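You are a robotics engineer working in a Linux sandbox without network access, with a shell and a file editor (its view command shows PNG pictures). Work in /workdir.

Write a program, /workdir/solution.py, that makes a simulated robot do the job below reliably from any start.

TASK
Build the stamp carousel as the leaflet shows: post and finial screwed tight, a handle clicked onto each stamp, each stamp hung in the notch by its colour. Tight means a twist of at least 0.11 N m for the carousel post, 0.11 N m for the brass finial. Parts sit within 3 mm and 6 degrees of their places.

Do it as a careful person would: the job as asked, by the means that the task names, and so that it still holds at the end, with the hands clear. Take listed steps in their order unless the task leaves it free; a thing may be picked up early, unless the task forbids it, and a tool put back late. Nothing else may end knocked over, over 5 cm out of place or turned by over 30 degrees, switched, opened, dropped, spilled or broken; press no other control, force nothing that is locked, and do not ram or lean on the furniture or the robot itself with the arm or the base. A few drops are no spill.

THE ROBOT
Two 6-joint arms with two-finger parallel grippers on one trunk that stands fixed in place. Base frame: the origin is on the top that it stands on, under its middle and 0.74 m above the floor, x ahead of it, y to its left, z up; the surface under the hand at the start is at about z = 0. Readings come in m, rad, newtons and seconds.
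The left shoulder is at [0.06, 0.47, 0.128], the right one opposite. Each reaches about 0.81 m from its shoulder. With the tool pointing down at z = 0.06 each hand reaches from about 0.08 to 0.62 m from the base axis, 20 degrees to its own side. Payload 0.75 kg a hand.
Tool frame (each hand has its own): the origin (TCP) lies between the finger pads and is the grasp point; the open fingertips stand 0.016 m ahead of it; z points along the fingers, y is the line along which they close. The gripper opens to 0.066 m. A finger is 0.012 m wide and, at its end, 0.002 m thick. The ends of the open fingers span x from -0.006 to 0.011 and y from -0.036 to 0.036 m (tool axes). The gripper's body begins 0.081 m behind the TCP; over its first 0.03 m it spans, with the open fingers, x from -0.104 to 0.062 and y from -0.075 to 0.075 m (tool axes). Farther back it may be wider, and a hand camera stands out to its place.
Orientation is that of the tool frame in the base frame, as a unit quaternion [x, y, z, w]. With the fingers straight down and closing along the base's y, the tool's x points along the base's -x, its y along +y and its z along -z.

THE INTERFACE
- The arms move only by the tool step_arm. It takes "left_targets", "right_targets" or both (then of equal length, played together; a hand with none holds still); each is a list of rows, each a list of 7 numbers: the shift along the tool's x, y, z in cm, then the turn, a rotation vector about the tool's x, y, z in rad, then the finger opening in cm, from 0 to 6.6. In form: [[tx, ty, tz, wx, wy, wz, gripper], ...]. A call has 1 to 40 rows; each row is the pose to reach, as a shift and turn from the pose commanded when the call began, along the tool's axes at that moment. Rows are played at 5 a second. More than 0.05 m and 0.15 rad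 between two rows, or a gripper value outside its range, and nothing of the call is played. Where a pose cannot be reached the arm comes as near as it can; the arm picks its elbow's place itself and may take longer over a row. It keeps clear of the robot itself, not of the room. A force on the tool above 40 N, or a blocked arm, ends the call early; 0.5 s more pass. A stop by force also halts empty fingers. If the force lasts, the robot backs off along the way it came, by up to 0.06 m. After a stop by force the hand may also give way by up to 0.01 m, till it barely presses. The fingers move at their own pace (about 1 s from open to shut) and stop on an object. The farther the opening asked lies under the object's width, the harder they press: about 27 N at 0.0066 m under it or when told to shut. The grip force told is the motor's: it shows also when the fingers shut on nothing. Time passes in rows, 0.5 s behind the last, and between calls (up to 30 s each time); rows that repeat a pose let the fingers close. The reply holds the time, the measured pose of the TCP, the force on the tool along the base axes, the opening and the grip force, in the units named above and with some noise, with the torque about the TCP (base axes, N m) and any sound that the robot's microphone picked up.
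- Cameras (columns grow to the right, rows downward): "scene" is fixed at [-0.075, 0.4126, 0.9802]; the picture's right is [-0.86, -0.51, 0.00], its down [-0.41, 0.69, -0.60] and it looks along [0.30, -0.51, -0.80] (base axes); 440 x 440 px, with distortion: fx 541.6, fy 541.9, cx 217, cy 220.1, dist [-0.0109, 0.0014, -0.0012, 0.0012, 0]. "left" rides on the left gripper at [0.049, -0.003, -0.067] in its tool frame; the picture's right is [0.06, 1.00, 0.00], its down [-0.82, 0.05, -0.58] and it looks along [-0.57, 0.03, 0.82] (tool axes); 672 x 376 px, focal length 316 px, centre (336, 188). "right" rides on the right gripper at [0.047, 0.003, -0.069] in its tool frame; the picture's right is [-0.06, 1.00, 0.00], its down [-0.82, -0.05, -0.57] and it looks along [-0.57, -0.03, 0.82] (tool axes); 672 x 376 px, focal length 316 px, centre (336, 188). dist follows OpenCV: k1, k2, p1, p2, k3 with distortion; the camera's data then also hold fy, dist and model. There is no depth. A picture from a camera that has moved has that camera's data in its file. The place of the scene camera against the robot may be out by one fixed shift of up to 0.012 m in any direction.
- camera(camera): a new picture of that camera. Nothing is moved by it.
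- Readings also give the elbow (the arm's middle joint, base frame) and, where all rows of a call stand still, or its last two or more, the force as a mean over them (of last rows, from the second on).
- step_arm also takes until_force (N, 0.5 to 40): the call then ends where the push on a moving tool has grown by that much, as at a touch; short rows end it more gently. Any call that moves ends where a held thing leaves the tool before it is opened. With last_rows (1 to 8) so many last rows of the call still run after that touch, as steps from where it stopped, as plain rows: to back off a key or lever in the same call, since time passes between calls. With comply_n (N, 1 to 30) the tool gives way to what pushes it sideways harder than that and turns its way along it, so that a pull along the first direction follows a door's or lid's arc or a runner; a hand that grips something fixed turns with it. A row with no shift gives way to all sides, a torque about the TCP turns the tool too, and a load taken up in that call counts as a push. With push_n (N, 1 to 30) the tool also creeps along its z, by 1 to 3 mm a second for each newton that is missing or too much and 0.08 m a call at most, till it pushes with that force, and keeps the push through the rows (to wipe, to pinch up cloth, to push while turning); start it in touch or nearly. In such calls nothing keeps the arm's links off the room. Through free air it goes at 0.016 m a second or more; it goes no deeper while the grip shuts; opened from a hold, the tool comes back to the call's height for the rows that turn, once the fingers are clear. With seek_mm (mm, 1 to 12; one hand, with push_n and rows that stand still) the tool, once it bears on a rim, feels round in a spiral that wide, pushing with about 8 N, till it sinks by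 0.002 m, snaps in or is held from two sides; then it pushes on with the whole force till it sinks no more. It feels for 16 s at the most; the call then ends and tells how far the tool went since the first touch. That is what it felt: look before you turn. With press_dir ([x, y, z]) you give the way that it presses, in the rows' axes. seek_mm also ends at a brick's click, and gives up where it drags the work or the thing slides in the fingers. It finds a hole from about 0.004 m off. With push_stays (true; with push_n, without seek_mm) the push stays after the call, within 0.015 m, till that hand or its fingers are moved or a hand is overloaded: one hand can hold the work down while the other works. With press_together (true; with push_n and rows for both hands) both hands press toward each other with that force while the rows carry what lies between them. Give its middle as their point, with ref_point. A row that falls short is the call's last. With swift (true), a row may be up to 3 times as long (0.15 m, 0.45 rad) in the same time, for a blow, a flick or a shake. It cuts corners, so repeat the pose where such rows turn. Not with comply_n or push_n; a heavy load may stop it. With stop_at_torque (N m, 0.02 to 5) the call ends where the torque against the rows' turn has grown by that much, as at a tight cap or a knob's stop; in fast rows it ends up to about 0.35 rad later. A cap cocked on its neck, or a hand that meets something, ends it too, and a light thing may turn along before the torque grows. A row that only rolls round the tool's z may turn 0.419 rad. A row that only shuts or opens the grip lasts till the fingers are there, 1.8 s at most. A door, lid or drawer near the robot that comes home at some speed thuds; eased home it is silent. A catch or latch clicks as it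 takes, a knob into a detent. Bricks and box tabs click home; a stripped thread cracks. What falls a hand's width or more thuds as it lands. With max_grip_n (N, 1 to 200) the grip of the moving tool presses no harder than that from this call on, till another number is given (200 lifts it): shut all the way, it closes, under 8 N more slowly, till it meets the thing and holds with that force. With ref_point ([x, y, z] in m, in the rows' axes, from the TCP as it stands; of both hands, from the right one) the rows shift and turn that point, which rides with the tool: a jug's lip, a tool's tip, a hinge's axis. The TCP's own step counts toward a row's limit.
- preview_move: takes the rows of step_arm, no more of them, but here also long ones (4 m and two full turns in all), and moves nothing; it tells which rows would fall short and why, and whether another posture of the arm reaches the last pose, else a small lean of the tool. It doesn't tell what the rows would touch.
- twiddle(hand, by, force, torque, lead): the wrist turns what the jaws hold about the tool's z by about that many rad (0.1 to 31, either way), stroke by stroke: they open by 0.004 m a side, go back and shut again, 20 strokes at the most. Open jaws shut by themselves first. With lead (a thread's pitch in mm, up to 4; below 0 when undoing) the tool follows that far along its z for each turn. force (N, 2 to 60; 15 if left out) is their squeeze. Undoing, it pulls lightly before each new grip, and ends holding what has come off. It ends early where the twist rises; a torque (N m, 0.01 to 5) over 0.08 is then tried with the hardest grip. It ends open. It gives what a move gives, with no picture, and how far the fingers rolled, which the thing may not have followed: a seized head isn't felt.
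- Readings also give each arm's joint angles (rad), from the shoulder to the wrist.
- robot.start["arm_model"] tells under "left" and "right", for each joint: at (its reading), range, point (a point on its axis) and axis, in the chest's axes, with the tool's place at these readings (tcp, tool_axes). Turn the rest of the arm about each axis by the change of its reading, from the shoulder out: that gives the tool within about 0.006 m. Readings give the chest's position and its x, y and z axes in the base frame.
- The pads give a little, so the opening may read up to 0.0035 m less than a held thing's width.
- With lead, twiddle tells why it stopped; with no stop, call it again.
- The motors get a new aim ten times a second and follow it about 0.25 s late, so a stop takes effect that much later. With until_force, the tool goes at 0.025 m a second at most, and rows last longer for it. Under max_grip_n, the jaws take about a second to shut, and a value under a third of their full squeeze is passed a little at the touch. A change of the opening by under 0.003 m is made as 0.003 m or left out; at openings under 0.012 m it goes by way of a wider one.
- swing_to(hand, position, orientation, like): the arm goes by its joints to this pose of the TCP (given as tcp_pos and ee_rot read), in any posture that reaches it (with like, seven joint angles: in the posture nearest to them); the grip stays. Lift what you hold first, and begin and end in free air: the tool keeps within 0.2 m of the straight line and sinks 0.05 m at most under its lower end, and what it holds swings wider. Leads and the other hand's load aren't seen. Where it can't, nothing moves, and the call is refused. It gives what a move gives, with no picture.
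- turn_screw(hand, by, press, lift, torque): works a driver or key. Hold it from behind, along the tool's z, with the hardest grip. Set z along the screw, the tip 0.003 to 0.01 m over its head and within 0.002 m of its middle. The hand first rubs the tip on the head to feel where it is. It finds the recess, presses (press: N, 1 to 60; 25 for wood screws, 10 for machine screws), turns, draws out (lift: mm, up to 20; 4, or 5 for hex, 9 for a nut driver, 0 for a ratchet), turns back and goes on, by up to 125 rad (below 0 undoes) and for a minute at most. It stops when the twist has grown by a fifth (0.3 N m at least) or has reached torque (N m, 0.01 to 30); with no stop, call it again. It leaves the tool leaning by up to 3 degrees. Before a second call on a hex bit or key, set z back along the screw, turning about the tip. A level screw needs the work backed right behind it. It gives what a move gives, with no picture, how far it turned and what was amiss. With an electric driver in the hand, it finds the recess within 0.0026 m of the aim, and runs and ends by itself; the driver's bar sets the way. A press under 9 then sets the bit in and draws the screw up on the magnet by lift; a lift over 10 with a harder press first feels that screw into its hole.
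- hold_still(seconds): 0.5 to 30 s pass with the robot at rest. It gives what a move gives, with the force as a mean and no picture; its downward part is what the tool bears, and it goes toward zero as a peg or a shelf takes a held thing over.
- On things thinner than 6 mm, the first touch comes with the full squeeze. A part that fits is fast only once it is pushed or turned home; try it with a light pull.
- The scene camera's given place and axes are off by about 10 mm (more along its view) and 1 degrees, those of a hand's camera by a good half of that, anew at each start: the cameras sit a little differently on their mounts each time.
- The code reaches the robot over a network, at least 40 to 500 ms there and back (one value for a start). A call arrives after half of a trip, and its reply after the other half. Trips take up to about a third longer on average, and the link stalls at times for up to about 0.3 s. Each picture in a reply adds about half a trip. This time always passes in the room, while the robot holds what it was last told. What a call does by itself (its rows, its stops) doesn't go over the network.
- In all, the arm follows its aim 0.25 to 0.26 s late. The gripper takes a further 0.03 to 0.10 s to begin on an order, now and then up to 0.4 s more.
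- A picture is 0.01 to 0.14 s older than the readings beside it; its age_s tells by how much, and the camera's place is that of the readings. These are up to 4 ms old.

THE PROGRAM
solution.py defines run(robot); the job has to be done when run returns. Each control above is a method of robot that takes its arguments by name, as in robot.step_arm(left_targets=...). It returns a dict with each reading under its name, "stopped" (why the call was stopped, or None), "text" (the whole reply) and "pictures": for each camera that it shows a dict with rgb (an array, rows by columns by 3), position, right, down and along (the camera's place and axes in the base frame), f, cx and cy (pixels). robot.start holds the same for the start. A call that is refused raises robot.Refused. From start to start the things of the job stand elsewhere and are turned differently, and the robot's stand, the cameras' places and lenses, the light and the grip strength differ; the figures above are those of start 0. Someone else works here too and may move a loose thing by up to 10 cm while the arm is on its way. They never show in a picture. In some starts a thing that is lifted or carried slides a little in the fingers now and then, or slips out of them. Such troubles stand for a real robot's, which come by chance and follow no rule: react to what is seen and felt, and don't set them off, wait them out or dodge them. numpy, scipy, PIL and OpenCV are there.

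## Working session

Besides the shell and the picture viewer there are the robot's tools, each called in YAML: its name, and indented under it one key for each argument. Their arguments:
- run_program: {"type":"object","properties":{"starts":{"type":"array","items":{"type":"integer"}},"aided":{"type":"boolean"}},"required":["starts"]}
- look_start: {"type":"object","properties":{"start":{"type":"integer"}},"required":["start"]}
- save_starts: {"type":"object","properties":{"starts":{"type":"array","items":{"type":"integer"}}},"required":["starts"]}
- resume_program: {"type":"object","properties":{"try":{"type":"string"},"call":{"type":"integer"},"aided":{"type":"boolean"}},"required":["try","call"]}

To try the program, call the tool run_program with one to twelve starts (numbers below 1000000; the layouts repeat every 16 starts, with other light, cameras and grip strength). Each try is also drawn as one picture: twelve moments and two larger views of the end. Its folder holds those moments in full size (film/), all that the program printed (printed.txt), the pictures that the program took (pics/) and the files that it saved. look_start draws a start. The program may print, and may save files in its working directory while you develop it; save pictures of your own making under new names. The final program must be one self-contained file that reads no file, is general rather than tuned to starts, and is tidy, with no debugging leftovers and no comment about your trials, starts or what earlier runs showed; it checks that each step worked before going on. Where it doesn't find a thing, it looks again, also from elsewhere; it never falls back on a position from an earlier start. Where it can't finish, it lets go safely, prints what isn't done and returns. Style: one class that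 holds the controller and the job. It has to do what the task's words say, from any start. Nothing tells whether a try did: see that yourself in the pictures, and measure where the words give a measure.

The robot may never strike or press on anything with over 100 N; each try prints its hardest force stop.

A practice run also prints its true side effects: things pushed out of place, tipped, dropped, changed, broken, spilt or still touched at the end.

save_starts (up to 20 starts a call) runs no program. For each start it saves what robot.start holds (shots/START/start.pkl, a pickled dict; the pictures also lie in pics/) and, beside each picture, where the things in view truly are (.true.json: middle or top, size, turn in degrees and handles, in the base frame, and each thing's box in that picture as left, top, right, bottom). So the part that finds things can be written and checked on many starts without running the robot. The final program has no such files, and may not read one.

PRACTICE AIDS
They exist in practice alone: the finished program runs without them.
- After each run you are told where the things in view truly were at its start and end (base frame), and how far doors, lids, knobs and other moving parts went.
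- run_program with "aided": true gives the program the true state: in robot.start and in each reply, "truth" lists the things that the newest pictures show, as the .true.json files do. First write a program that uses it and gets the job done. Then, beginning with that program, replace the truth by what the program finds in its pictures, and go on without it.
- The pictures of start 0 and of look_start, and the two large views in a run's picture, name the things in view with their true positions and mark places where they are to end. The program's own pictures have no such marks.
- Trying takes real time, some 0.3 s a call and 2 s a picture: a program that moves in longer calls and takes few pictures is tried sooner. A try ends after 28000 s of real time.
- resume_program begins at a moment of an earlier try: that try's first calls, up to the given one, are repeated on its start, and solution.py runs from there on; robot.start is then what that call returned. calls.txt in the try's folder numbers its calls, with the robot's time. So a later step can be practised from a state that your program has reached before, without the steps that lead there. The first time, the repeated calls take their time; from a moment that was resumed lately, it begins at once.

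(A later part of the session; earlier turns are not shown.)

```bash
cd /workdir; cat src/d_vision.py src/e_world.py src/f_class.py
```

```text
# ------------------------------------------------------------------------------------------------------------ the pictures

# One finger in the tool's axes, y counted from its pad: the corners that bound what it hides, and three of its sharp edges.
FINGER_HULL = mm([7, 0, 16, 0, 0, 16, 8.6, 2.2, 14.5, 15.5, 18, -20.7, 22, 24, -27, 28, 32, -50, 0, 45, -52, -29, 7, -55, -20, 5, -34], 3)
FINGER_EDGES = [(mm([15.41, 17.93, -20.7]), mm([8.56, 2.16, 14.24]), 20), (mm([7.04, -.07, 15.56]), mm([.53, -.13, 15.5]), 5),
                (mm([-2.43, .1, 13.11]), mm([-19.86, 4.99, -34.27]), 20)]
# How far the calibration may be from nought: joint offsets, the camera's shift and turn, and the joints' give under weight.
CAL_SPREAD = np.r_[np.radians([1.2, 1.2, 1.2, 2, 2, 2]), mm([7, 7, 7]), np.radians([.6, .6, .6, .1, .2, .4])]
AREA = np.array([[-.02, -.62], [.70, .36]])    # where the job's things are looked for


def project(view, points):
    local = (points - view.eye) @ view.R
    return local[..., :2] / np.maximum(local[..., 2:], 1e-3) * view.f + view.centre


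def sight(view, pixels):
    return np.c_[(pixels - view.centre) / view.f, np.ones(len(pixels))] @ view.R.T


def sample(image, pixels, border=cv2.BORDER_REPLICATE):
    flat = pixels.reshape(-1, 2)
    padded = np.zeros((len(flat) // 256 + 1, 256, 2), np.float32)
    padded.reshape(-1, 2)[:len(flat)] = np.clip(flat, -9999, 9999)
    values = cv2.remap(image, padded, None, cv2.INTER_LINEAR, borderMode=border)
    return values.reshape(-1, *image.shape[2:])[:len(flat)].reshape(pixels.shape[:-1] + image.shape[2:])


def in_view(view, pixels):
    return sample(view.free, pixels, cv2.BORDER_CONSTANT) > 250


def mount(arm):
    """The camera's place and axes in the tool's frame."""
    return arm.camera[0] + arm.cal[6:9], rotation(arm.cal[9:12]) @ arm.camera[1]


def place_camera(view):
    view.chain = forward(view.arm, view.q + bend(view.arm, view.load))
    shift, turn = mount(view.arm)
    view.eye, view.R = view.chain.p + view.chain.R @ shift, view.chain.R @ turn


def mask_fingers(view):
    free = np.full(view.image.shape[:2], 255, np.uint8)
    for side in (1, -1):
        corners = (FINGER_HULL + [0, view.width / 2, 0]) * [1, side, 1]
        hull = cv2.convexHull(project(view, view.chain.p + corners @ view.chain.R.T).astype(np.int32))
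        cv2.fillConvexPoly(free, hull, 0)
    view.free = cv2.erode(free, np.ones((7, 7), np.uint8), borderValue=0)


def outline(profile, origin, axis, eye, step):
    """Points on the visible outline of a turned body, about step apart, with their outward normals."""
    r, z = profile.T
    height = (eye - origin) @ axis
    toward = eye - origin - height * axis
    distance = norm(toward) + 1e-9
    frame = np.array([toward / distance, cross(axis, toward / distance), axis])
    dr, dz = np.diff(r), np.diff(z)
    length = np.hypot(dr, dz)
    out, up = dz / length, -dr / length
    limit = np.arccos(np.clip((out * r[:-1] - up * (height - z[:-1])) / (np.maximum(out, 1e-9) * distance), -1, 1))
    rows = []
    for i in range(len(length)):
        if 0 < limit[i] < np.pi:
            count = max(1, round(length[i] / step))
            rows += [(i + (k + .5) / count, limit[i], 0) for k in range(count)]
        if i and dr[i - 1] * dz[i] > dz[i - 1] * dr[i]:
            count = round(abs(limit[i] - limit[i - 1]) * r[i] / step)
            rows += [(i, limit[i - 1] + (limit[i] - limit[i - 1]) * (k + .5) / count, 1) for k in range(count)]
    rows = np.array(rows).reshape(-1, 3)
    index, angle, on_rim = np.r_[rows, rows * [1, -1, 1]].T
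    i, c, s, knots = index.astype(int), np.cos(angle), np.sin(angle), np.arange(len(r))
    points = np.c_[c * np.interp(index, knots, r), s * np.interp(index, knots, r), np.interp(index, knots, z)]
    rays = unit([distance, 0, height] - points)
    normals = np.c_[out[i] * c, out[i] * s, up[i]]
    rim = unit(cross(rays, np.c_[-s, c, 0 * c]))
    rim *= np.sign((rim * (normals + np.c_[out[i - 1] * c, out[i - 1] * s, up[i - 1]])).sum(1))[:, None]
    normals = np.where(on_rim[:, None] > 0, rim, normals)
    probes = (points + normals * .0003)[:, None] + rays[:, None] * np.geomspace(.002, np.hypot(z[-1], 2 * r.max()), 18)[:, None]
    seen = ~(np.hypot(probes[..., 0], probes[..., 1]) < np.interp(probes[..., 2], z, r, left=-1, right=-1)).any(1)
    return origin + points[seen] @ frame, normals[seen] @ frame


def edges(view, pixels, normals, paint, reach):
    """The offset along each normal at which the material ends, the edge's contrast, and the likeness just inside it."""
    steps = np.arange(-reach - 3, reach + 3.1, .5)
    line = pixels[:, None] + normals[:, None] * steps[:, None]
    aside = (normals[:, ::-1] * [.9, -.9])[:, None]
    rgb = sample(view.image, np.array([line - aside, line, line + aside])).astype(np.float32).mean(0)
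    like, tone = likeness(paint, rgb), np.sqrt(rgb)
    jump = tone[:, 3:-9] - tone[:, 9:-3]
    contrast = norm(jump - .5 * jump.mean(-1, keepdims=True))
    inner, outer = (like[:, :-12] + like[:, 2:-10]) / 2, (like[:, 10:-2] + like[:, 12:]) / 2
    merit = np.sqrt(contrast) * (.3 + inner) * (1.3 - outer) * np.exp(-.5 * (steps[6:-6] / (reach + 1)) ** 2)
    rows, best = np.arange(len(pixels)), merit.argmax(1)
    window = rgb[rows[:, None], best[:, None] + np.arange(13)]
    levels = (window * unit(window[:, :3].mean(1) - window[:, -3:].mean(1))[:, None]).sum(2)
    slope = levels[:, :-2] - levels[:, 2:]
    slope = np.maximum(slope - .4 * slope.max(1, keepdims=True), 0) + 1e-6
    return steps[6:-6][best] + slope @ np.arange(-2.5, 2.6, .5) / slope.sum(1), contrast[rows, best], inner[rows, best]


def edge_slopes(view, points, normals, pivot):
    """How each point moves along its normal in the picture as its body shifts and turns about the pivot."""
    local = (points - view.eye) @ view.R
    gradient = np.c_[normals, -(normals * local[:, :2]).sum(1) / local[:, 2]] * (view.f / local[:, 2:]) @ view.R.T
    return np.c_[gradient, cross(points - pivot, gradient)]


def trace(view, kind, origin, axis, reach, solids):
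    """Holds a part's outline against a picture. None if too little of it shows."""
    centre = origin + axis * PARTS[kind].core[1]
    depth = (centre - view.eye) @ view.R[:, 2]
    if depth < .05 or norm(centre - view.eye) > .55 or (abs(project(view, centre) - view.centre) > view.centre + 120).any():
        return None
    step = max(3 * depth / view.f, PARTS[kind].core[0] / 14)
    points, normals = outline(PARTS[kind].profile, origin, axis, view.eye, step)
    pixels = project(view, points)
    shown = in_view(view, pixels) & ~hidden(points, view.eye, solids)
    if shown.sum() < max(10, .2 * len(shown)):
        return None
    points, pixels, normals = points[shown], pixels[shown], unit((normals[shown] @ view.R)[:, :2])
    offsets, contrast, inner = edges(view, pixels, normals, PARTS[kind].paint, reach)
    slopes = edge_slopes(view, points, normals, centre)
    trust = ramp(contrast, (.15, .5, 99, 99)) * (.3 + .7 * inner)
    sharp = ramp(contrast, (.2, .6, 99, 99)) * ramp(abs(offsets), (-1, 0, 1, 2.2))
    return Record(slopes=slopes, offsets=offsets, trust=trust, shown=shown.mean(), size=PARTS[kind].core[0] / depth * view.f,
                  score=sharp.mean() * (.4 + .6 * ramp(inner.mean(), (.1, .6, 9, 9))))


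def normal_equations(slopes, offsets, trust, scale):
    weights = trust / (1 + (offsets / scale) ** 2)
    return slopes.T @ (slopes * weights[:, None]), slopes.T @ (offsets * weights)


def fit(views, kind, origin, axis, spread, solids, reaches=(6, 4, 2, 2)):
    """Fits a part to its outline in these pictures. spread: how far it may shift along, and turn about, the base's axes."""
    core = PARTS[kind].core[1]
    prior = np.diag(np.asarray(spread, float) ** -2) if np.ndim(spread) == 1 else np.linalg.inv(spread)
    moved, traces = np.zeros(6), []
    for reach in reaches:
        traces = [t for t in (trace(view, kind, origin, axis, reach, solids) for view in views) if t]
        if not traces:
            return None
        slopes, offsets, trust = (np.concatenate([getattr(t, name) for t in traces]) for name in ('slopes', 'offsets', 'trust'))
        step = np.zeros(6)
        for scale in (.6 * reach, .35 * reach, .25 * reach):
            matrix, pull = normal_equations(slopes, offsets - slopes @ step, trust * .3, scale)
            step += np.linalg.solve(matrix + prior, pull - prior @ (moved + step))
        centre, axis, moved = origin + axis * core + step[:3], rotation(step[3:]) @ axis, moved + step
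        origin = centre - axis * core
    weights = [t.shown * t.size for t in traces]
    return Record(kind=kind, o=origin, a=axis, information=matrix, pull=prior @ moved, moved=moved, size=traces[0].size,
                  score=np.average([t.score for t in traces], weights=weights), shown=sum(t.shown for t in traces))


def guesses(views, kind, rests, count):
    """Poses at which the colours in these pictures suggest such a part, the likeliest first."""
    model = PARTS[kind]
    maps, centres, axes = [], [], []
    for view in views:
        free = (view.free[::2, ::2] > 0).astype(np.float32)
        like = likeness(model.paint, cv2.GaussianBlur(view.image, (3, 3), 0)[::2, ::2]) * free
        maps.append(np.dstack([like, free]))
        blurred = cv2.GaussianBlur(like, (0, 0), .25 * model.core[0] * view.f / max(1.15 * view.eye[2], .1))
        rows, columns = np.nonzero((blurred == cv2.dilate(blurred, np.ones((7, 7)))) & (blurred > .25))
        best = np.argsort(-blurred[rows, columns])[:30]
        for ray in sight(view, 2. * np.c_[columns[best], rows[best]]):
            for height, tilt in rests:
                centre = view.eye + ray * (height - view.eye[2]) / min(ray[2], -1e-3)
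                if norm(centre - view.eye) < .5 and (centre[:2] > AREA[0]).all() and (centre[:2] < AREA[1]).all():
                    for yaw in np.arange(16 if tilt else 1) * np.pi / 8:
                        centres.append(centre)
                        axes.append(level(yaw) * np.sin(tilt) + UP * np.cos(tilt))

    def merit(centres, axes):
        side = unit(cross(axes + [1e-3, 0, 0], UP))
        frames, origins, shares = np.stack([side, cross(axes, side), axes], 1), centres - axes * model.core[1], []
        for probes in (model.inside, model.outside):
            points, sums = origins[:, None] + probes @ frames, np.zeros((len(origins), 2))
            for view, colours in zip(views, maps):
                near = (norm(centres - view.eye) < .5) & (abs(project(view, centres) - view.centre) < view.centre + 30).all(1)
                sums[near] += sample(colours, project(view, points[near]) / 2, cv2.BORDER_CONSTANT).mean(1)
            shares.append(sums[:, 0] / (sums[:, 1] + .1 * np.sqrt(len(views))))
        return shares[0] - .6 * shares[1]

    if not centres:
        return []
    centres, axes = np.array(centres), np.array(axes)
    order = np.argsort(-merit(centres, axes))
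    cells = np.c_[centres[order] / model.core[0], axes[order] * 1.5].round()
    order = order[np.sort(np.unique(cells, axis=0, return_index=True)[1])[:count]]
    centres, axes, rows = centres[order], axes[order], np.arange(len(order))
    for step in max(model.profile[-1, 1], 2 * model.core[0]) * np.array([.2, .12, .07, .035]):
        trials = centres[:, None] + step * np.array([0 * UP] + [level(a + step * 999) for a in np.arange(8) * np.pi / 4])
        merits = merit(trials.reshape(-1, 3), axes.repeat(9, 0)).reshape(-1, 9)
        centres, best = trials[rows, merits.argmax(1)], merits.max(1)
    return [Record(kind=kind, o=centres[i] - axes[i] * model.core[1], a=axes[i]) for i in np.argsort(-best) if best[i] > .12]


def deepest_shade(views, block):
    """The chroma of the most colourful patches of a block, which tells red from pink however the light bleaches their tops."""
    first, second = across(block.a)
    rim = np.array([.016 * (np.cos(a) * first + np.sin(a) * second) + z * block.a for a in np.arange(24) * np.pi / 12 for z in (.006, .013)])
    pixels = [project(view, block.o + rim) for view in views]
    hue, chroma, _ = shades(np.concatenate([sample(view.image, p)[in_view(view, p)] for view, p in zip(views, pixels)]))
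    return np.percentile(np.r_[chroma[abs(hue + 10) < 26], 0], 90)


def overlap(first, second):
    """Whether two parts would claim the same room."""
    inner = first.o + np.outer(np.linspace(.25, .75, 5) * PARTS[first.kind].profile[-1, 1], first.a)
    return solid_distance(inner, solids_of([second])).min() < .002


# ---------------------------------------------------------------------------------------------------------------- the room

LEAFLET_LEAN = np.radians(30)
BOARD_HALF = mm([80, 57.5, 5])
BOARD_PEGS = mm([(x, y, 5) for x in (-55, 0, 55) for y in (-30, 30)])
CLUTTER_TOP = .03
CELL = .003
CELLS = np.stack(np.meshgrid(np.arange(*AREA[:, 0], CELL), np.arange(*AREA[:, 1], CELL), 0.), -1)[:, :, 0]


def cell_of(points):
    return (points[..., :2] - AREA[0]) / CELL


# Cylinders that stand for the trunk and the arms' bases.
ROBOT = np.array([(0, 0, 0, *UP, .08, .6)] + [(.06, y, 0, *UP, r, h) for y in (-.47, .47) for r, h in ((.115, .03), (.07, .19))])
# Cuts through a finger: z, least and most x, inner and outer y from the pad, and the room to be left round it.
FINGER_CUTS = mm([16, 0, 7, 0, 2, 0, 10, -3, 9, 0, 4.5, 0, 3, -6, 10.5, 1, 8, 0, -5, -9, 12, 1.5, 11, .5, -13, -12, 14, 2, 15, 1,
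                  -21, -15, 15.5, 3, 18, 1.5, -33, -20, 19, 4, 23, 2, -45, -25, 23, 5, 27, 3, -58, -29, 26, 5, 29, 4], 6)
# Balls that fill the rest of the hand: rail, camera, bracket and wrist.
HAND_BALLS = mm([(x, y, z, 14) for x, z in ((-13, -82), (13, -82), (-23, -98), (23, -98)) for y in range(-66, 67, 22)]
                + [(x, y, z, 14) for x, z in ((36, -70), (52, -68), (53, -88)) for y in (-9, 9)]
                + [(x, y, z, 18) for x in (-54, -80, -106) for y in (-14, 14) for z in (-106, -126)]
                + [(0, 0, z, 42) for z in range(-120, -221, -25)])


@lru_cache(None)
def hand_balls(opening_mm):
    fingers = [(x, side * (opening_mm / 2000 + y), z, room) for z, low, high, inner, outer, room in FINGER_CUTS
               for side in (1, -1) for x, y in ((low, inner), (high, inner), (low, outer), ((low + high) / 2, outer), (high, outer))]
    return np.r_[fingers, HAND_BALLS]


def hold_of(kind, lean=0., skew=0., shallow=0.):
    """How a part sits in the hand, as its origin and axis in the tool's frame. The hand leans from that axis about the line of
    the pads, and is skewed about its own z."""
    top, side, x, back = PARTS[kind].grasp
    axis = rot_z(skew) @ rot_y(-lean) @ -UP
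    height, x = (top, x) if abs(lean) < .3 else (side, .003)
    return Record(kind=kind, o=[x, 0, .016 - back + shallow] - axis * height, a=axis, lean=lean, skew=skew,
                  price=1.2 * bool(shallow) + 4 * abs(skew))


def in_room(hold, chain):
    return Record(kind=hold.kind, o=chain.p + chain.R @ hold.o, a=chain.R @ hold.a)


def block_of(handle, colour):
    return Record(kind=colour, o=handle.o - handle.a * BLOCK_TOP, a=handle.a)


def bring(hold, origin, axis, R):
    """The tool's pose, turned the least from R, that has what it holds at this place."""
    R = turning(R @ hold.a, axis) @ R
    return origin - R @ hold.o, R


def upward(R):
    """The steepest way up between the pads."""
    return unit(UP - R[2, 1] * R[:, 1])


def strain(q, R):
    """How awkward and inexact these postures are."""
    return (5 * np.maximum(.75 - q[:, 2], 0) + 3 * np.maximum(q[:, 2] - 2.4, 0) + .15 * q[:, 3] ** 2 + 6 * np.maximum(.7 - q[:, 4], 0)
            + 1.2 * (1 + R[:, 2, 2]) + 3 * R[:, 2, 1] ** 2)

class Trouble(Exception):
    """A step did not go as planned and has to be tried again."""


class Carousel:
    """The controller and the job."""

    def __init__(self, robot):
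        self.robot = robot
        self.left, self.right = self.arms = [self.new_arm(hand, index) for index, hand in enumerate(('left', 'right'))]
        self.read(robot.start)
        for arm in self.arms:
            arm.aim = arm.q + slack(arm, arm.q)[0]
        self.parts = [Record(kind=kind, o=np.array([.3, -.1, 0]), a=UP, known=False, spot=None, seat=None, block=None, done=False)
                      for kind in ('foot', 'post', 'wheel', 'finial') + COLOURS + ('handle',) * 6]
        self.foot, self.post, self.wheel, self.finial = self.parts[:4]
        self.blocks, self.handles = self.parts[4:10], self.parts[10:]
        self.anchor, self.wheel_yaw = self.foot, 0.
        self.foot.seat = np.zeros(3)
        self.views, self.spots, self.leaflets, self.boards = [], [], [], []
        self.clutter = self.unknown = np.ones(CELLS.shape[:2], np.float32)
        self.least_gap = .0015

    @property
    def things(self):
        """The parts whose places are known."""
        return [thing for thing in self.parts if thing.known]

    def new_arm(self, hand, index):
        start = self.robot.start
        model, picture = start['arm_model'][hand], start['pictures'][hand]
        (p, R), (eye, axes) = tool_pose(start, hand), camera_pose(picture)
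        return Record(name=hand, index=index, shoulder=np.add(model['point'][1], start['chest position']),
                      signs=np.array([-1, 1, 1, -1, 1, -1] if hand == 'left' else [1] * 6),
                      limits=np.array(model['range'])[JOINTS] * [[1], [1], [1], [.7], [1], [1]] + [.04, -.04],
                      camera=(R.T @ (eye - p), R.T @ axes), cal=np.zeros(15), cal_prior=(np.zeros(15), np.diag(CAL_SPREAD ** -2)),
                      side=np.zeros(6), opening=OPEN, held=None, parked=False)

    def read(self, reply):
        self.reply = reply
        for arm in self.arms:
            arm.q = np.array(reply[arm.name + '_joint angles'])[JOINTS] * arm.signs
            chain = forward(arm, arm.q)
            jacobian = cross(chain.axes, chain.p - chain.points).T
            miss = tool_pose(reply, arm.name)[0] - chain.p
            arm.q = arm.q + np.clip(jacobian.T @ np.linalg.solve(jacobian @ jacobian.T + .01 * np.eye(3), miss), -5e-4, 5e-4)
            arm.width = reply[arm.name + '_grip_width']
```

```bash
cd /workdir; cat src/g_see.py src/i_plan.py
```

```text
    # ---- seeing

    def snap(self, arm):
        picture = self.robot.camera(camera=arm.name)['pictures'][arm.name]
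        view = Record(arm=arm, q=arm.q, load=weight(forward(arm, arm.q)), width=arm.width, image=np.ascontiguousarray(picture['rgb']),
                      f=picture['f'], centre=np.array([picture['cx'], picture['cy']]) - .5, sightings={})
        place_camera(view)
        mask_fingers(view)
        return view

    def fit_fingers(self, arm, views):
        """Tells how the camera sits on its mount from where the open fingers show in its pictures."""
        backdrop = np.sort([view.image for view in views], axis=0)[-2]
        gradient = [cv2.Sobel(np.sqrt(cv2.GaussianBlur(backdrop[..., 1].astype(np.float32), (0, 0), 3)), -1, *d) for d in ((1, 0), (0, 1))]
        view = Record(image=backdrop, f=views[0].f, centre=views[0].centre)
        view.eye, view.R = mount(arm)
        points, normals = [], []
        for side in (1, -1):
            for first, last, count in FINGER_EDGES:
                points.append((np.linspace(first, last, count) + [0, views[0].width / 2, 0]) * [1, side, 1])
                along = unit(np.diff(project(view, points[-1][[0, -1]]), axis=0)[0])
                normals += [side * np.array([-along[1], along[0]])] * count
        points, normals = np.concatenate(points), np.array(normals)
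        shifts = np.stack(np.meshgrid(*[np.arange(-.02, .0201, .0016)] * 3), -1).reshape(-1, 3)
        pixels = project(view, points - shifts[:, None])
        merit = sum(sample(g, pixels, cv2.BORDER_CONSTANT) * n for g, n in zip(gradient, normals.T)).mean(1)
        arm.cal[6:9] = shifts[merit.argmax()]
        prior = np.diag(CAL_SPREAD[6:12] ** -2)
        for reach in (8, 5, 3, 2, 2):
            view.eye, view.R = mount(arm)
            pixels = project(view, points)
            offsets, contrast, _ = edges(view, pixels, normals, 'black', reach)
            trust = ramp(contrast, (.5, 1.5, 99, 99)) * (abs(pixels - view.centre) < view.centre - 4).all(1)
            matrix, pull = normal_equations(-edge_slopes(view, points, normals, view.eye), offsets, trust, .5 * reach)
            arm.cal[6:12] += np.linalg.solve(matrix + prior, pull - prior @ arm.cal[6:12])
        mean, information = arm.cal_prior
        mean[6:12] = arm.cal[6:12]
        information[6:12, 6:12] = np.linalg.inv(np.linalg.inv(matrix + prior) + np.diag([.0003] * 3 + [.002] * 3) ** 2)
        for view in views:
            place_camera(view)
            mask_fingers(view)

    def others(self, *things):
        return solids_of([thing for thing in self.things if not any(thing is t for t in things)])

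    def put(self, thing, origin, axis=UP):
        """Notes that a thing has come to rest at a new place."""
        thing.o, thing.a, thing.known = np.array(origin), np.array(axis), True
        spread, model = np.array([.03, .03, .004, .15, .15, .15]), PARTS[thing.kind]
        core = core_of(thing)
        supports = (0, BOARD_TOP, BLOCK_TOP) if upright(thing) and thing.kind == 'handle' else (0, BOARD_TOP)
        support = min(supports if thing.seat is None else thing.seat[2:], key=lambda z: abs(core[2] - z - model.core[int(upright(thing))]))
        height = support + model.core[int(upright(thing))]
        if upright(thing) and abs(core[2] - height) < .005:
            thing.o, thing.a = core * FLAT + UP * support, UP
            spread[2:] = .0002 + support / 50, .002, .002, .002
        elif thing.kind == 'handle' and abs(core[2] - height) < .0035:
            thing.o, spread[2] = thing.o + UP * (height - core[2]), .0005
        thing.spot = Record(index=len(self.spots), core=core_of(thing), a=thing.a, first=(core_of(thing), thing.a), spread=spread)
        self.spots.append(thing.spot)
        self.follow()
        return thing

    def forget(self, thing):
        thing.known, thing.spot = False, None
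        self.follow()

    def follow(self):
        """Keeps the fitted parts with what they are fitted to."""
        for thing in self.parts:
            if thing.seat is not None and thing is not self.anchor:
                thing.o, thing.a = self.anchor.o * FLAT + rot_z(self.wheel_yaw) @ thing.seat, UP
                thing.known, thing.spot = self.anchor.known, None
            if thing.block:
                thing.block.o, thing.block.a = thing.o - thing.a * BLOCK_TOP, thing.a
                thing.block.known, thing.block.spot = thing.known, None

    def missing(self):
        """The parts that have to be looked for."""
        elsewhere = [handle.block for handle in self.handles] + [arm.held.thing for arm in self.arms if arm.held]
        return [thing for thing in self.parts if not thing.known and (thing.seat is None or thing is self.anchor)
                and not any(thing is other for other in elsewhere)]

    def note(self, view, thing, found):
        """Keeps a fit, in the camera's axes, as a measurement for the calibration."""
        covariance = np.linalg.inv(found.information + np.diag([400.] * 3 + [4.] * 3))
        offset, ray = covariance @ found.pull, core_of(found) - view.eye
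        covariance[:3, :3] += np.eye(3) * (.0016 * norm(ray)) ** 2 + np.outer(ray, ray) * (.7 / found.size) ** 2
        covariance[3:, 3:] += np.eye(3) * .03 ** 2
        to_camera = np.kron(np.eye(2), view.R.T)
        whiten = np.linalg.cholesky(np.linalg.inv(to_camera @ covariance @ to_camera.T)).T
        view.sightings[thing.spot.index] = (ray @ view.R, found.a @ view.R, to_camera @ offset, whiten)

    def adjust(self, scales=(3,)):
        """Fits the calibration of both arms and the places of all things to every measurement so far."""
        size = 30 + 6 * len(self.spots)
        for scale in scales:
            matrix, pull = np.zeros((size, size)), np.zeros(size)
            for arm in self.arms:
                block = slice(15 * arm.index, 15 * arm.index + 15)
                matrix[block, block], pull[block] = arm.cal_prior[1], arm.cal_prior[1] @ (arm.cal_prior[0] - arm.cal)
            for spot in self.spots:
                block = slice(30 + 6 * spot.index, 36 + 6 * spot.index)
                matrix[block, block] = np.diag(spot.spread ** -2)
                pull[block] = np.r_[spot.first[0] - spot.core, cross(spot.a, spot.first[1])] / spot.spread ** 2
            for view in self.views:
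                chain, to_camera = view.chain, np.kron(np.eye(2), view.R.T)
                for index, (core, axis, offset, whiten) in view.sightings.items():
                    spot = self.spots[index]
                    error = whiten @ (np.r_[(spot.core - view.eye) @ view.R - core, cross(axis, spot.a @ view.R)] - offset)
                    joints = np.c_[cross(chain.axes, spot.core - chain.points), chain.axes]
                    loaded = joints * view.load[:, None]
                    motion = np.r_[joints, np.c_[chain.R.T, np.zeros((3, 3))], np.c_[cross(chain.R.T, spot.core - view.eye), chain.R.T],
                                   [loaded[1], loaded[2], loaded[3] + loaded[4]]]
                    slopes = whiten @ to_camera @ np.c_[-motion.T, np.eye(6)]
                    where = np.r_[15 * view.arm.index + np.arange(15), 30 + 6 * index + np.arange(6)]
                    trust = 1 / (1 + error @ error / scale ** 2)
                    matrix[np.ix_(where, where)] += trust * slopes.T @ slopes
                    pull[where] -= trust * slopes.T @ error
            step = np.linalg.solve(matrix, pull)
            for arm in self.arms:
                arm.cal = arm.cal + step[15 * arm.index:15 * arm.index + 15]
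            for spot, change in zip(self.spots, step[30:].reshape(-1, 6)):
                spot.core, spot.a = spot.core + change[:3], rotation(change[3:]) @ spot.a
            for view in self.views:
                place_camera(view)
        for thing in self.things:
            if thing.spot:
                thing.a = thing.spot.a
                thing.o = thing.spot.core - thing.a * PARTS[thing.kind].core[1]
        self.follow()

    def refit(self, view, thing, leeway=.003, reaches=(5, 3, 2)):
        """The thing as this one picture shows it, or None."""
        spread = [leeway, leeway, leeway / 3] + [.01 + leeway * 2 if upright(thing) else .05] * 3
        solids = np.r_[self.others(thing), solids_of(in_room(hold, view.chain) for hold in self.load(view.arm))]
        return fit([view], thing.kind, thing.o, thing.a, spread, solids, reaches)

    def measure_all(self, views, leeway, reaches):
        for view in views:
            view.sightings = {}
            for thing in self.things:
                found = thing.spot and self.refit(view, thing, leeway, reaches)
                if found and found.score > .55 and found.shown > .4:
                    self.note(view, thing, found)
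        self.adjust((12, 6, 3, 3))

    def search(self, kind, views, rests, leeway=.002, tries=10):
        """Parts of this kind that the pictures show and that are not known yet, the surest first."""
        tried, found, solids = [], [], self.others()
        for guess in guesses(views, kind, rests, 5 * tries):
            core = core_of(guess)
            if any(norm(core - c) < .6 * PARTS[kind].core[0] and guess.a @ a > .85 for c, a in tried):
                continue
            if any(overlap(guess, thing) for thing in self.things + [f for f in found if f.score > .75]) \
                    or any(box_distance(core[None], leaflet)[0] < 0 for leaflet in self.leaflets):
                continue
            near = sorted((view for view in views if in_view(view, project(view, core))), key=lambda view: norm(view.eye - core))[:6]
            tried.append((core, guess.a))
            reach = round(max(7, PARTS[kind].core[0] * 350))
            spread = [.01, .01, leeway] + [leeway * 5 if upright(guess) else .2] * 3
            result = fit(near, kind, guess.o, guess.a, spread, solids, (reach, reach // 2 + 2, 4, 2, 2))
            if result and result.score > .5 and result.shown > .55 and abs(result.moved[2]) < .003 + 2 * leeway \
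                    and abs(result.a[2] - guess.a[2]) < .3:
                result.merit = result.score - .15 / result.shown - .1 * (not upright(result))
                if kind not in ('red', 'pink') or (deepest_shade(near, result) > .8) == (kind == 'red'):
                    found.append(result)
            if len(tried) >= tries:
                break
        kept = []
        for result in sorted(found, key=lambda f: -f.merit):
            if not any(overlap(result, other) or overlap(other, result) for other in kept + self.things):
                kept.append(result)
        return kept

    def calibrate(self, views):
        """The first calibration: parts that exist only once, found in each picture on its own, tie the pictures together."""
        for arm in self.arms:
            self.fit_fingers(arm, [view for view in views if view.arm is arm])
        for thing in [self.foot, self.wheel, self.post] + self.blocks[:5]:
            seen = [(view, found) for view in views
                    for found in self.search(thing.kind, [view], PARTS[thing.kind].rests[:1], .006, 3) if found.score > .6]
            groups = [[(view, other) for view, other in seen if norm(other.o - found.o) < .05] for _, found in seen]
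            group = max(groups, key=lambda group: sum(found.score - .55 for _, found in group), default=[])
            if len(group) > 1:
                self.put(thing, np.mean([found.o for _, found in group], axis=0) * FLAT)
                for view, found in group:
                    self.note(view, thing, found)
        self.views += views
        self.adjust((50, 20, 10, 5, 3))
        self.measure_all(views, .005, (8, 5, 3, 2))

    def find(self, kind, views):
        """Adds the parts of a kind that are missing, as far as the pictures show them."""
        rests = PARTS[kind].rests if kind != self.anchor.kind else [(self.anchor.seat[2] + PARTS[kind].core[1], 0)]
        for rests, least in ((rests, .5),) if kind == 'handle' else ((rests[:1], .7), (rests, .55)):
            wanted = [thing for thing in self.missing() if thing.kind == kind]
            for thing, found in zip(wanted, self.search(kind, views, rests, tries=6 + 10 * len(wanted)) if wanted else []):
                if found.score > least:
                    self.put(thing, found.o, found.a)

    def take_stock(self, views):
        for kind in ('foot', 'wheel', 'post') + COLOURS + ('finial', 'handle'):
            self.find(kind, views)
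        for handle in self.handles:
            for block in self.blocks:
                if handle.spot and block.spot and norm(core_of(block_of(handle, block.kind)) - core_of(block)) < .01:
                    handle.block = block
        self.follow()

    # ---- planning

    def scene(self, *ignored):
        pegs = [(*(board.centre + board.axes @ peg), *UP, .0035, .008) for board in self.boards for peg in BOARD_PEGS]
        return np.r_[self.others(*ignored), ROBOT, np.reshape(pegs, (-1, 8))]

    def load(self, arm):
        """The parts in a hand, in the tool's frame."""
        hold = arm.held
        return [] if not hold else [hold, block_of(hold, hold.thing.block.kind)] if hold.thing.block else [hold]

    def gaps(self, scene, chain, balls):
        """The room between the arm and the parts, the table, the clutter, the leaflets and the board."""
        forearm = np.linspace(chain.points[2], chain.points[3], 8)
        points, radii = np.r_[chain.p + balls[:, :3] @ chain.R.T, forearm], np.r_[balls[:, 3], [.04] * 8]
        low = (points[:, 2] - radii).min()
        tops = np.maximum(scene[:, 2], scene[:, 2] + scene[:, 5] * scene[:, 7]) + scene[:, 6] * np.hypot(scene[:, 3], scene[:, 4])
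        found = [solid_distance(points, scene[tops > low - .03]), 1.5 * points[:, 2],
                 np.hypot(sample(self.clutter, cell_of(points)), np.maximum(points[:, 2] - CLUTTER_TOP, 0))]
        return np.array([(distance - radii).min() for distance in found + [box_distance(points, box) for box in self.leaflets + self.boards]])

    def crowding(self, scene, chain, opening):
        gaps = self.gaps(scene, chain, hand_balls(round(opening * 1000)))
        return np.inf if gaps.min() < self.least_gap else 3 * (np.maximum(1 - gaps / .008, 0) ** 2).sum()

    def best_grip(self, arm, hold, place, scene, bound=np.inf, via=UP * .035, toward=0 * UP, roll=None):
        """The best pose in which the hand has this hold on a part at this place, or None. The arm must also reach the pose shifted
        by via; the camera is to look toward the given direction, and the last joint is to stand near roll."""
        _, first = bring(hold, place.o, place.a, np.eye(3))
        R = Rotation.from_rotvec(np.outer(np.arange(36) * np.pi / 18, place.a)).as_matrix() @ first
        p = place.o - R @ hold.o
        q, shifted = inverse(arm, p, R), inverse(arm, p + via, R)
        costs = (hold.price + (strain(q, R) + strain(shifted, R)) / 2 + .06 * abs(q[:, 5] - (roll or arm.q[5]))
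                 + norm(toward) + R[..., 0] @ toward)
        usable = (R[:, 2, 2] < -.35) & (abs(R[:, 2, 1]) < .6) & (np.minimum(q, shifted)[:, 4] > .35) & (abs(q[:, 5]) < 2.8)
        costs, best = np.where(usable & np.isfinite(costs), costs, np.inf), None
        for i in np.argsort(costs):
            for play, price in ((.013, 0), (.006, .7)):
                if costs[i] + price < bound:
                    opening = PARTS[hold.kind].width[1] + play + .01 * abs(hold.skew)
                    cost = costs[i] + price + self.crowding(scene, forward(arm, q[i]), opening)
                    if cost < bound:
                        best, bound = Record(arm=arm, hold=hold, place=place, p=p[i], R=R[i], opening=opening, cost=cost), cost
        return best

    def top_grip(self, thing, bound=np.inf):
        return self.best_grip(self.right, hold_of(thing.kind), thing, self.scene(thing, thing.block), bound)

    def free_places(self, kind, height, standing, scene):
        """Ways for a part to stand or lie on the mat with room round it, each with a price for how well they suit the right arm."""
        cells = CELLS[::5, ::5].reshape(-1, 3)
        room = np.min([solid_distance(cells + UP * .005, scene), sample(self.unknown, cell_of(cells))]
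                      + [box_distance(cells, box) for box in self.boards + self.leaflets], axis=0) - max(PARTS[kind].core[0] - .018, 0)
        from_foot, reach = norm(cells - self.foot.o * FLAT), norm(cells[:, :2] - self.right.shoulder[:2])
        prices = (3 * np.maximum(1 - room / .06, 0) ** 2 + 25 * np.maximum(reach - .46, 0) + 25 * np.maximum(.24 - reach, 0)
                  + 30 * np.maximum(.17 - from_foot, 0) + 20 * np.maximum(.2 - norm(cells), 0) + 2 * norm(cells - [.28, -.12, 0]))
        usable = (room > (.028 if standing else .04)) & (from_foot > .125) & (reach < .66) & (cells[:, 0] > .1)
        chosen, places, model = np.zeros((0, 3)), [], PARTS[kind]
        for i in np.argsort(prices):
            if usable[i] and len(chosen) < 50 and (norm(chosen - cells[i]) > .035).all():
                chosen = np.r_[chosen, cells[i:i + 1]]
                if standing:
                    poses, leans = [(cells[i] + UP * height, UP)], [0]
                else:
                    tilt, leans = np.radians(96) if height else [tilt for _, tilt in model.rests if tilt][0], np.radians([52, -52])
                    axes = [level(yaw) * np.sin(tilt) + UP * np.cos(tilt) for yaw in np.arange(8) * np.pi / 4]
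                    poses = [(cells[i] + UP * max(model.core[0], .0125) - axis * (model.core[1] - [.015, .015, 0]), axis) for axis in axes]
                for origin, axis in poses:
                    place = Record(kind=kind, o=origin, a=axis)
                    grips = [self.best_grip(self.right, hold_of(kind, lean), place, scene, 3) for lean in leans]
                    place.price = prices[i] + min([grip.cost for grip in grips if grip] + [7])
                    places.append(place)
        return sorted(places, key=lambda place: place.price)

    def best_place(self, arm, hold, places, scene, bound=14.):
        best = None
        for place in places:
            grip = place.price < bound and self.best_grip(arm, hold, place, scene, bound - place.price)
            if grip:
                grip.cost += place.price
                best, bound = grip, grip.cost
        return best

    def best_move(self, things):
        """The cheapest way to take one of these like things and set it down where the right arm can go on with it: the grip,
        and the places that are free for it. None if there is no way."""
        kind, height, options = things[0].kind, BLOCK_TOP if things[0].block else 0, []
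        for thing in things:
            scene = self.scene(thing, thing.block)
            holds = ([(lean, 0, 0) for lean in (0, 15, -15, 28, -28, 40, -40)] if upright(thing) else
                     [(lean * sign, skew, shallow) for lean in (45, 52, 59, 66, 78, 90, 105, 120) for sign in (1, -1)
                      for skew in (0, .35, -.35) for shallow in (0, .003)])
            for arm in self.arms:
                for lean, skew, shallow in holds:
                    grip = self.best_grip(arm, hold_of(kind, np.radians(lean), skew, shallow), thing, scene, 16)
                    if grip:
                        cost = grip.cost + .5 * (arm is self.left)
                        options += [(cost, grip, True)] * (abs(lean) < 70) + [(cost + 4, grip, False)] * (not upright(thing))
        scene = self.scene(*things, things[0].block) if len(things) == 1 else self.scene()
        places, prices, best, bound = {}, {}, None, np.inf
        for cost, grip, standing in sorted(options, key=lambda option: option[0]):
            if cost + .6 >= bound:
                break
            if standing not in places:
                places[standing] = self.free_places(kind, height, standing, scene)
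            key = grip.arm.name, grip.hold.lean, standing
            if key not in prices:
                place = self.best_place(grip.arm, hold_of(kind, grip.hold.lean), places[standing], scene, min(14, bound - cost))
                prices[key] = place.cost if place else np.inf
            if cost + prices[key] < bound:
                best, bound = (grip, standing), cost + prices[key]
        return best
```

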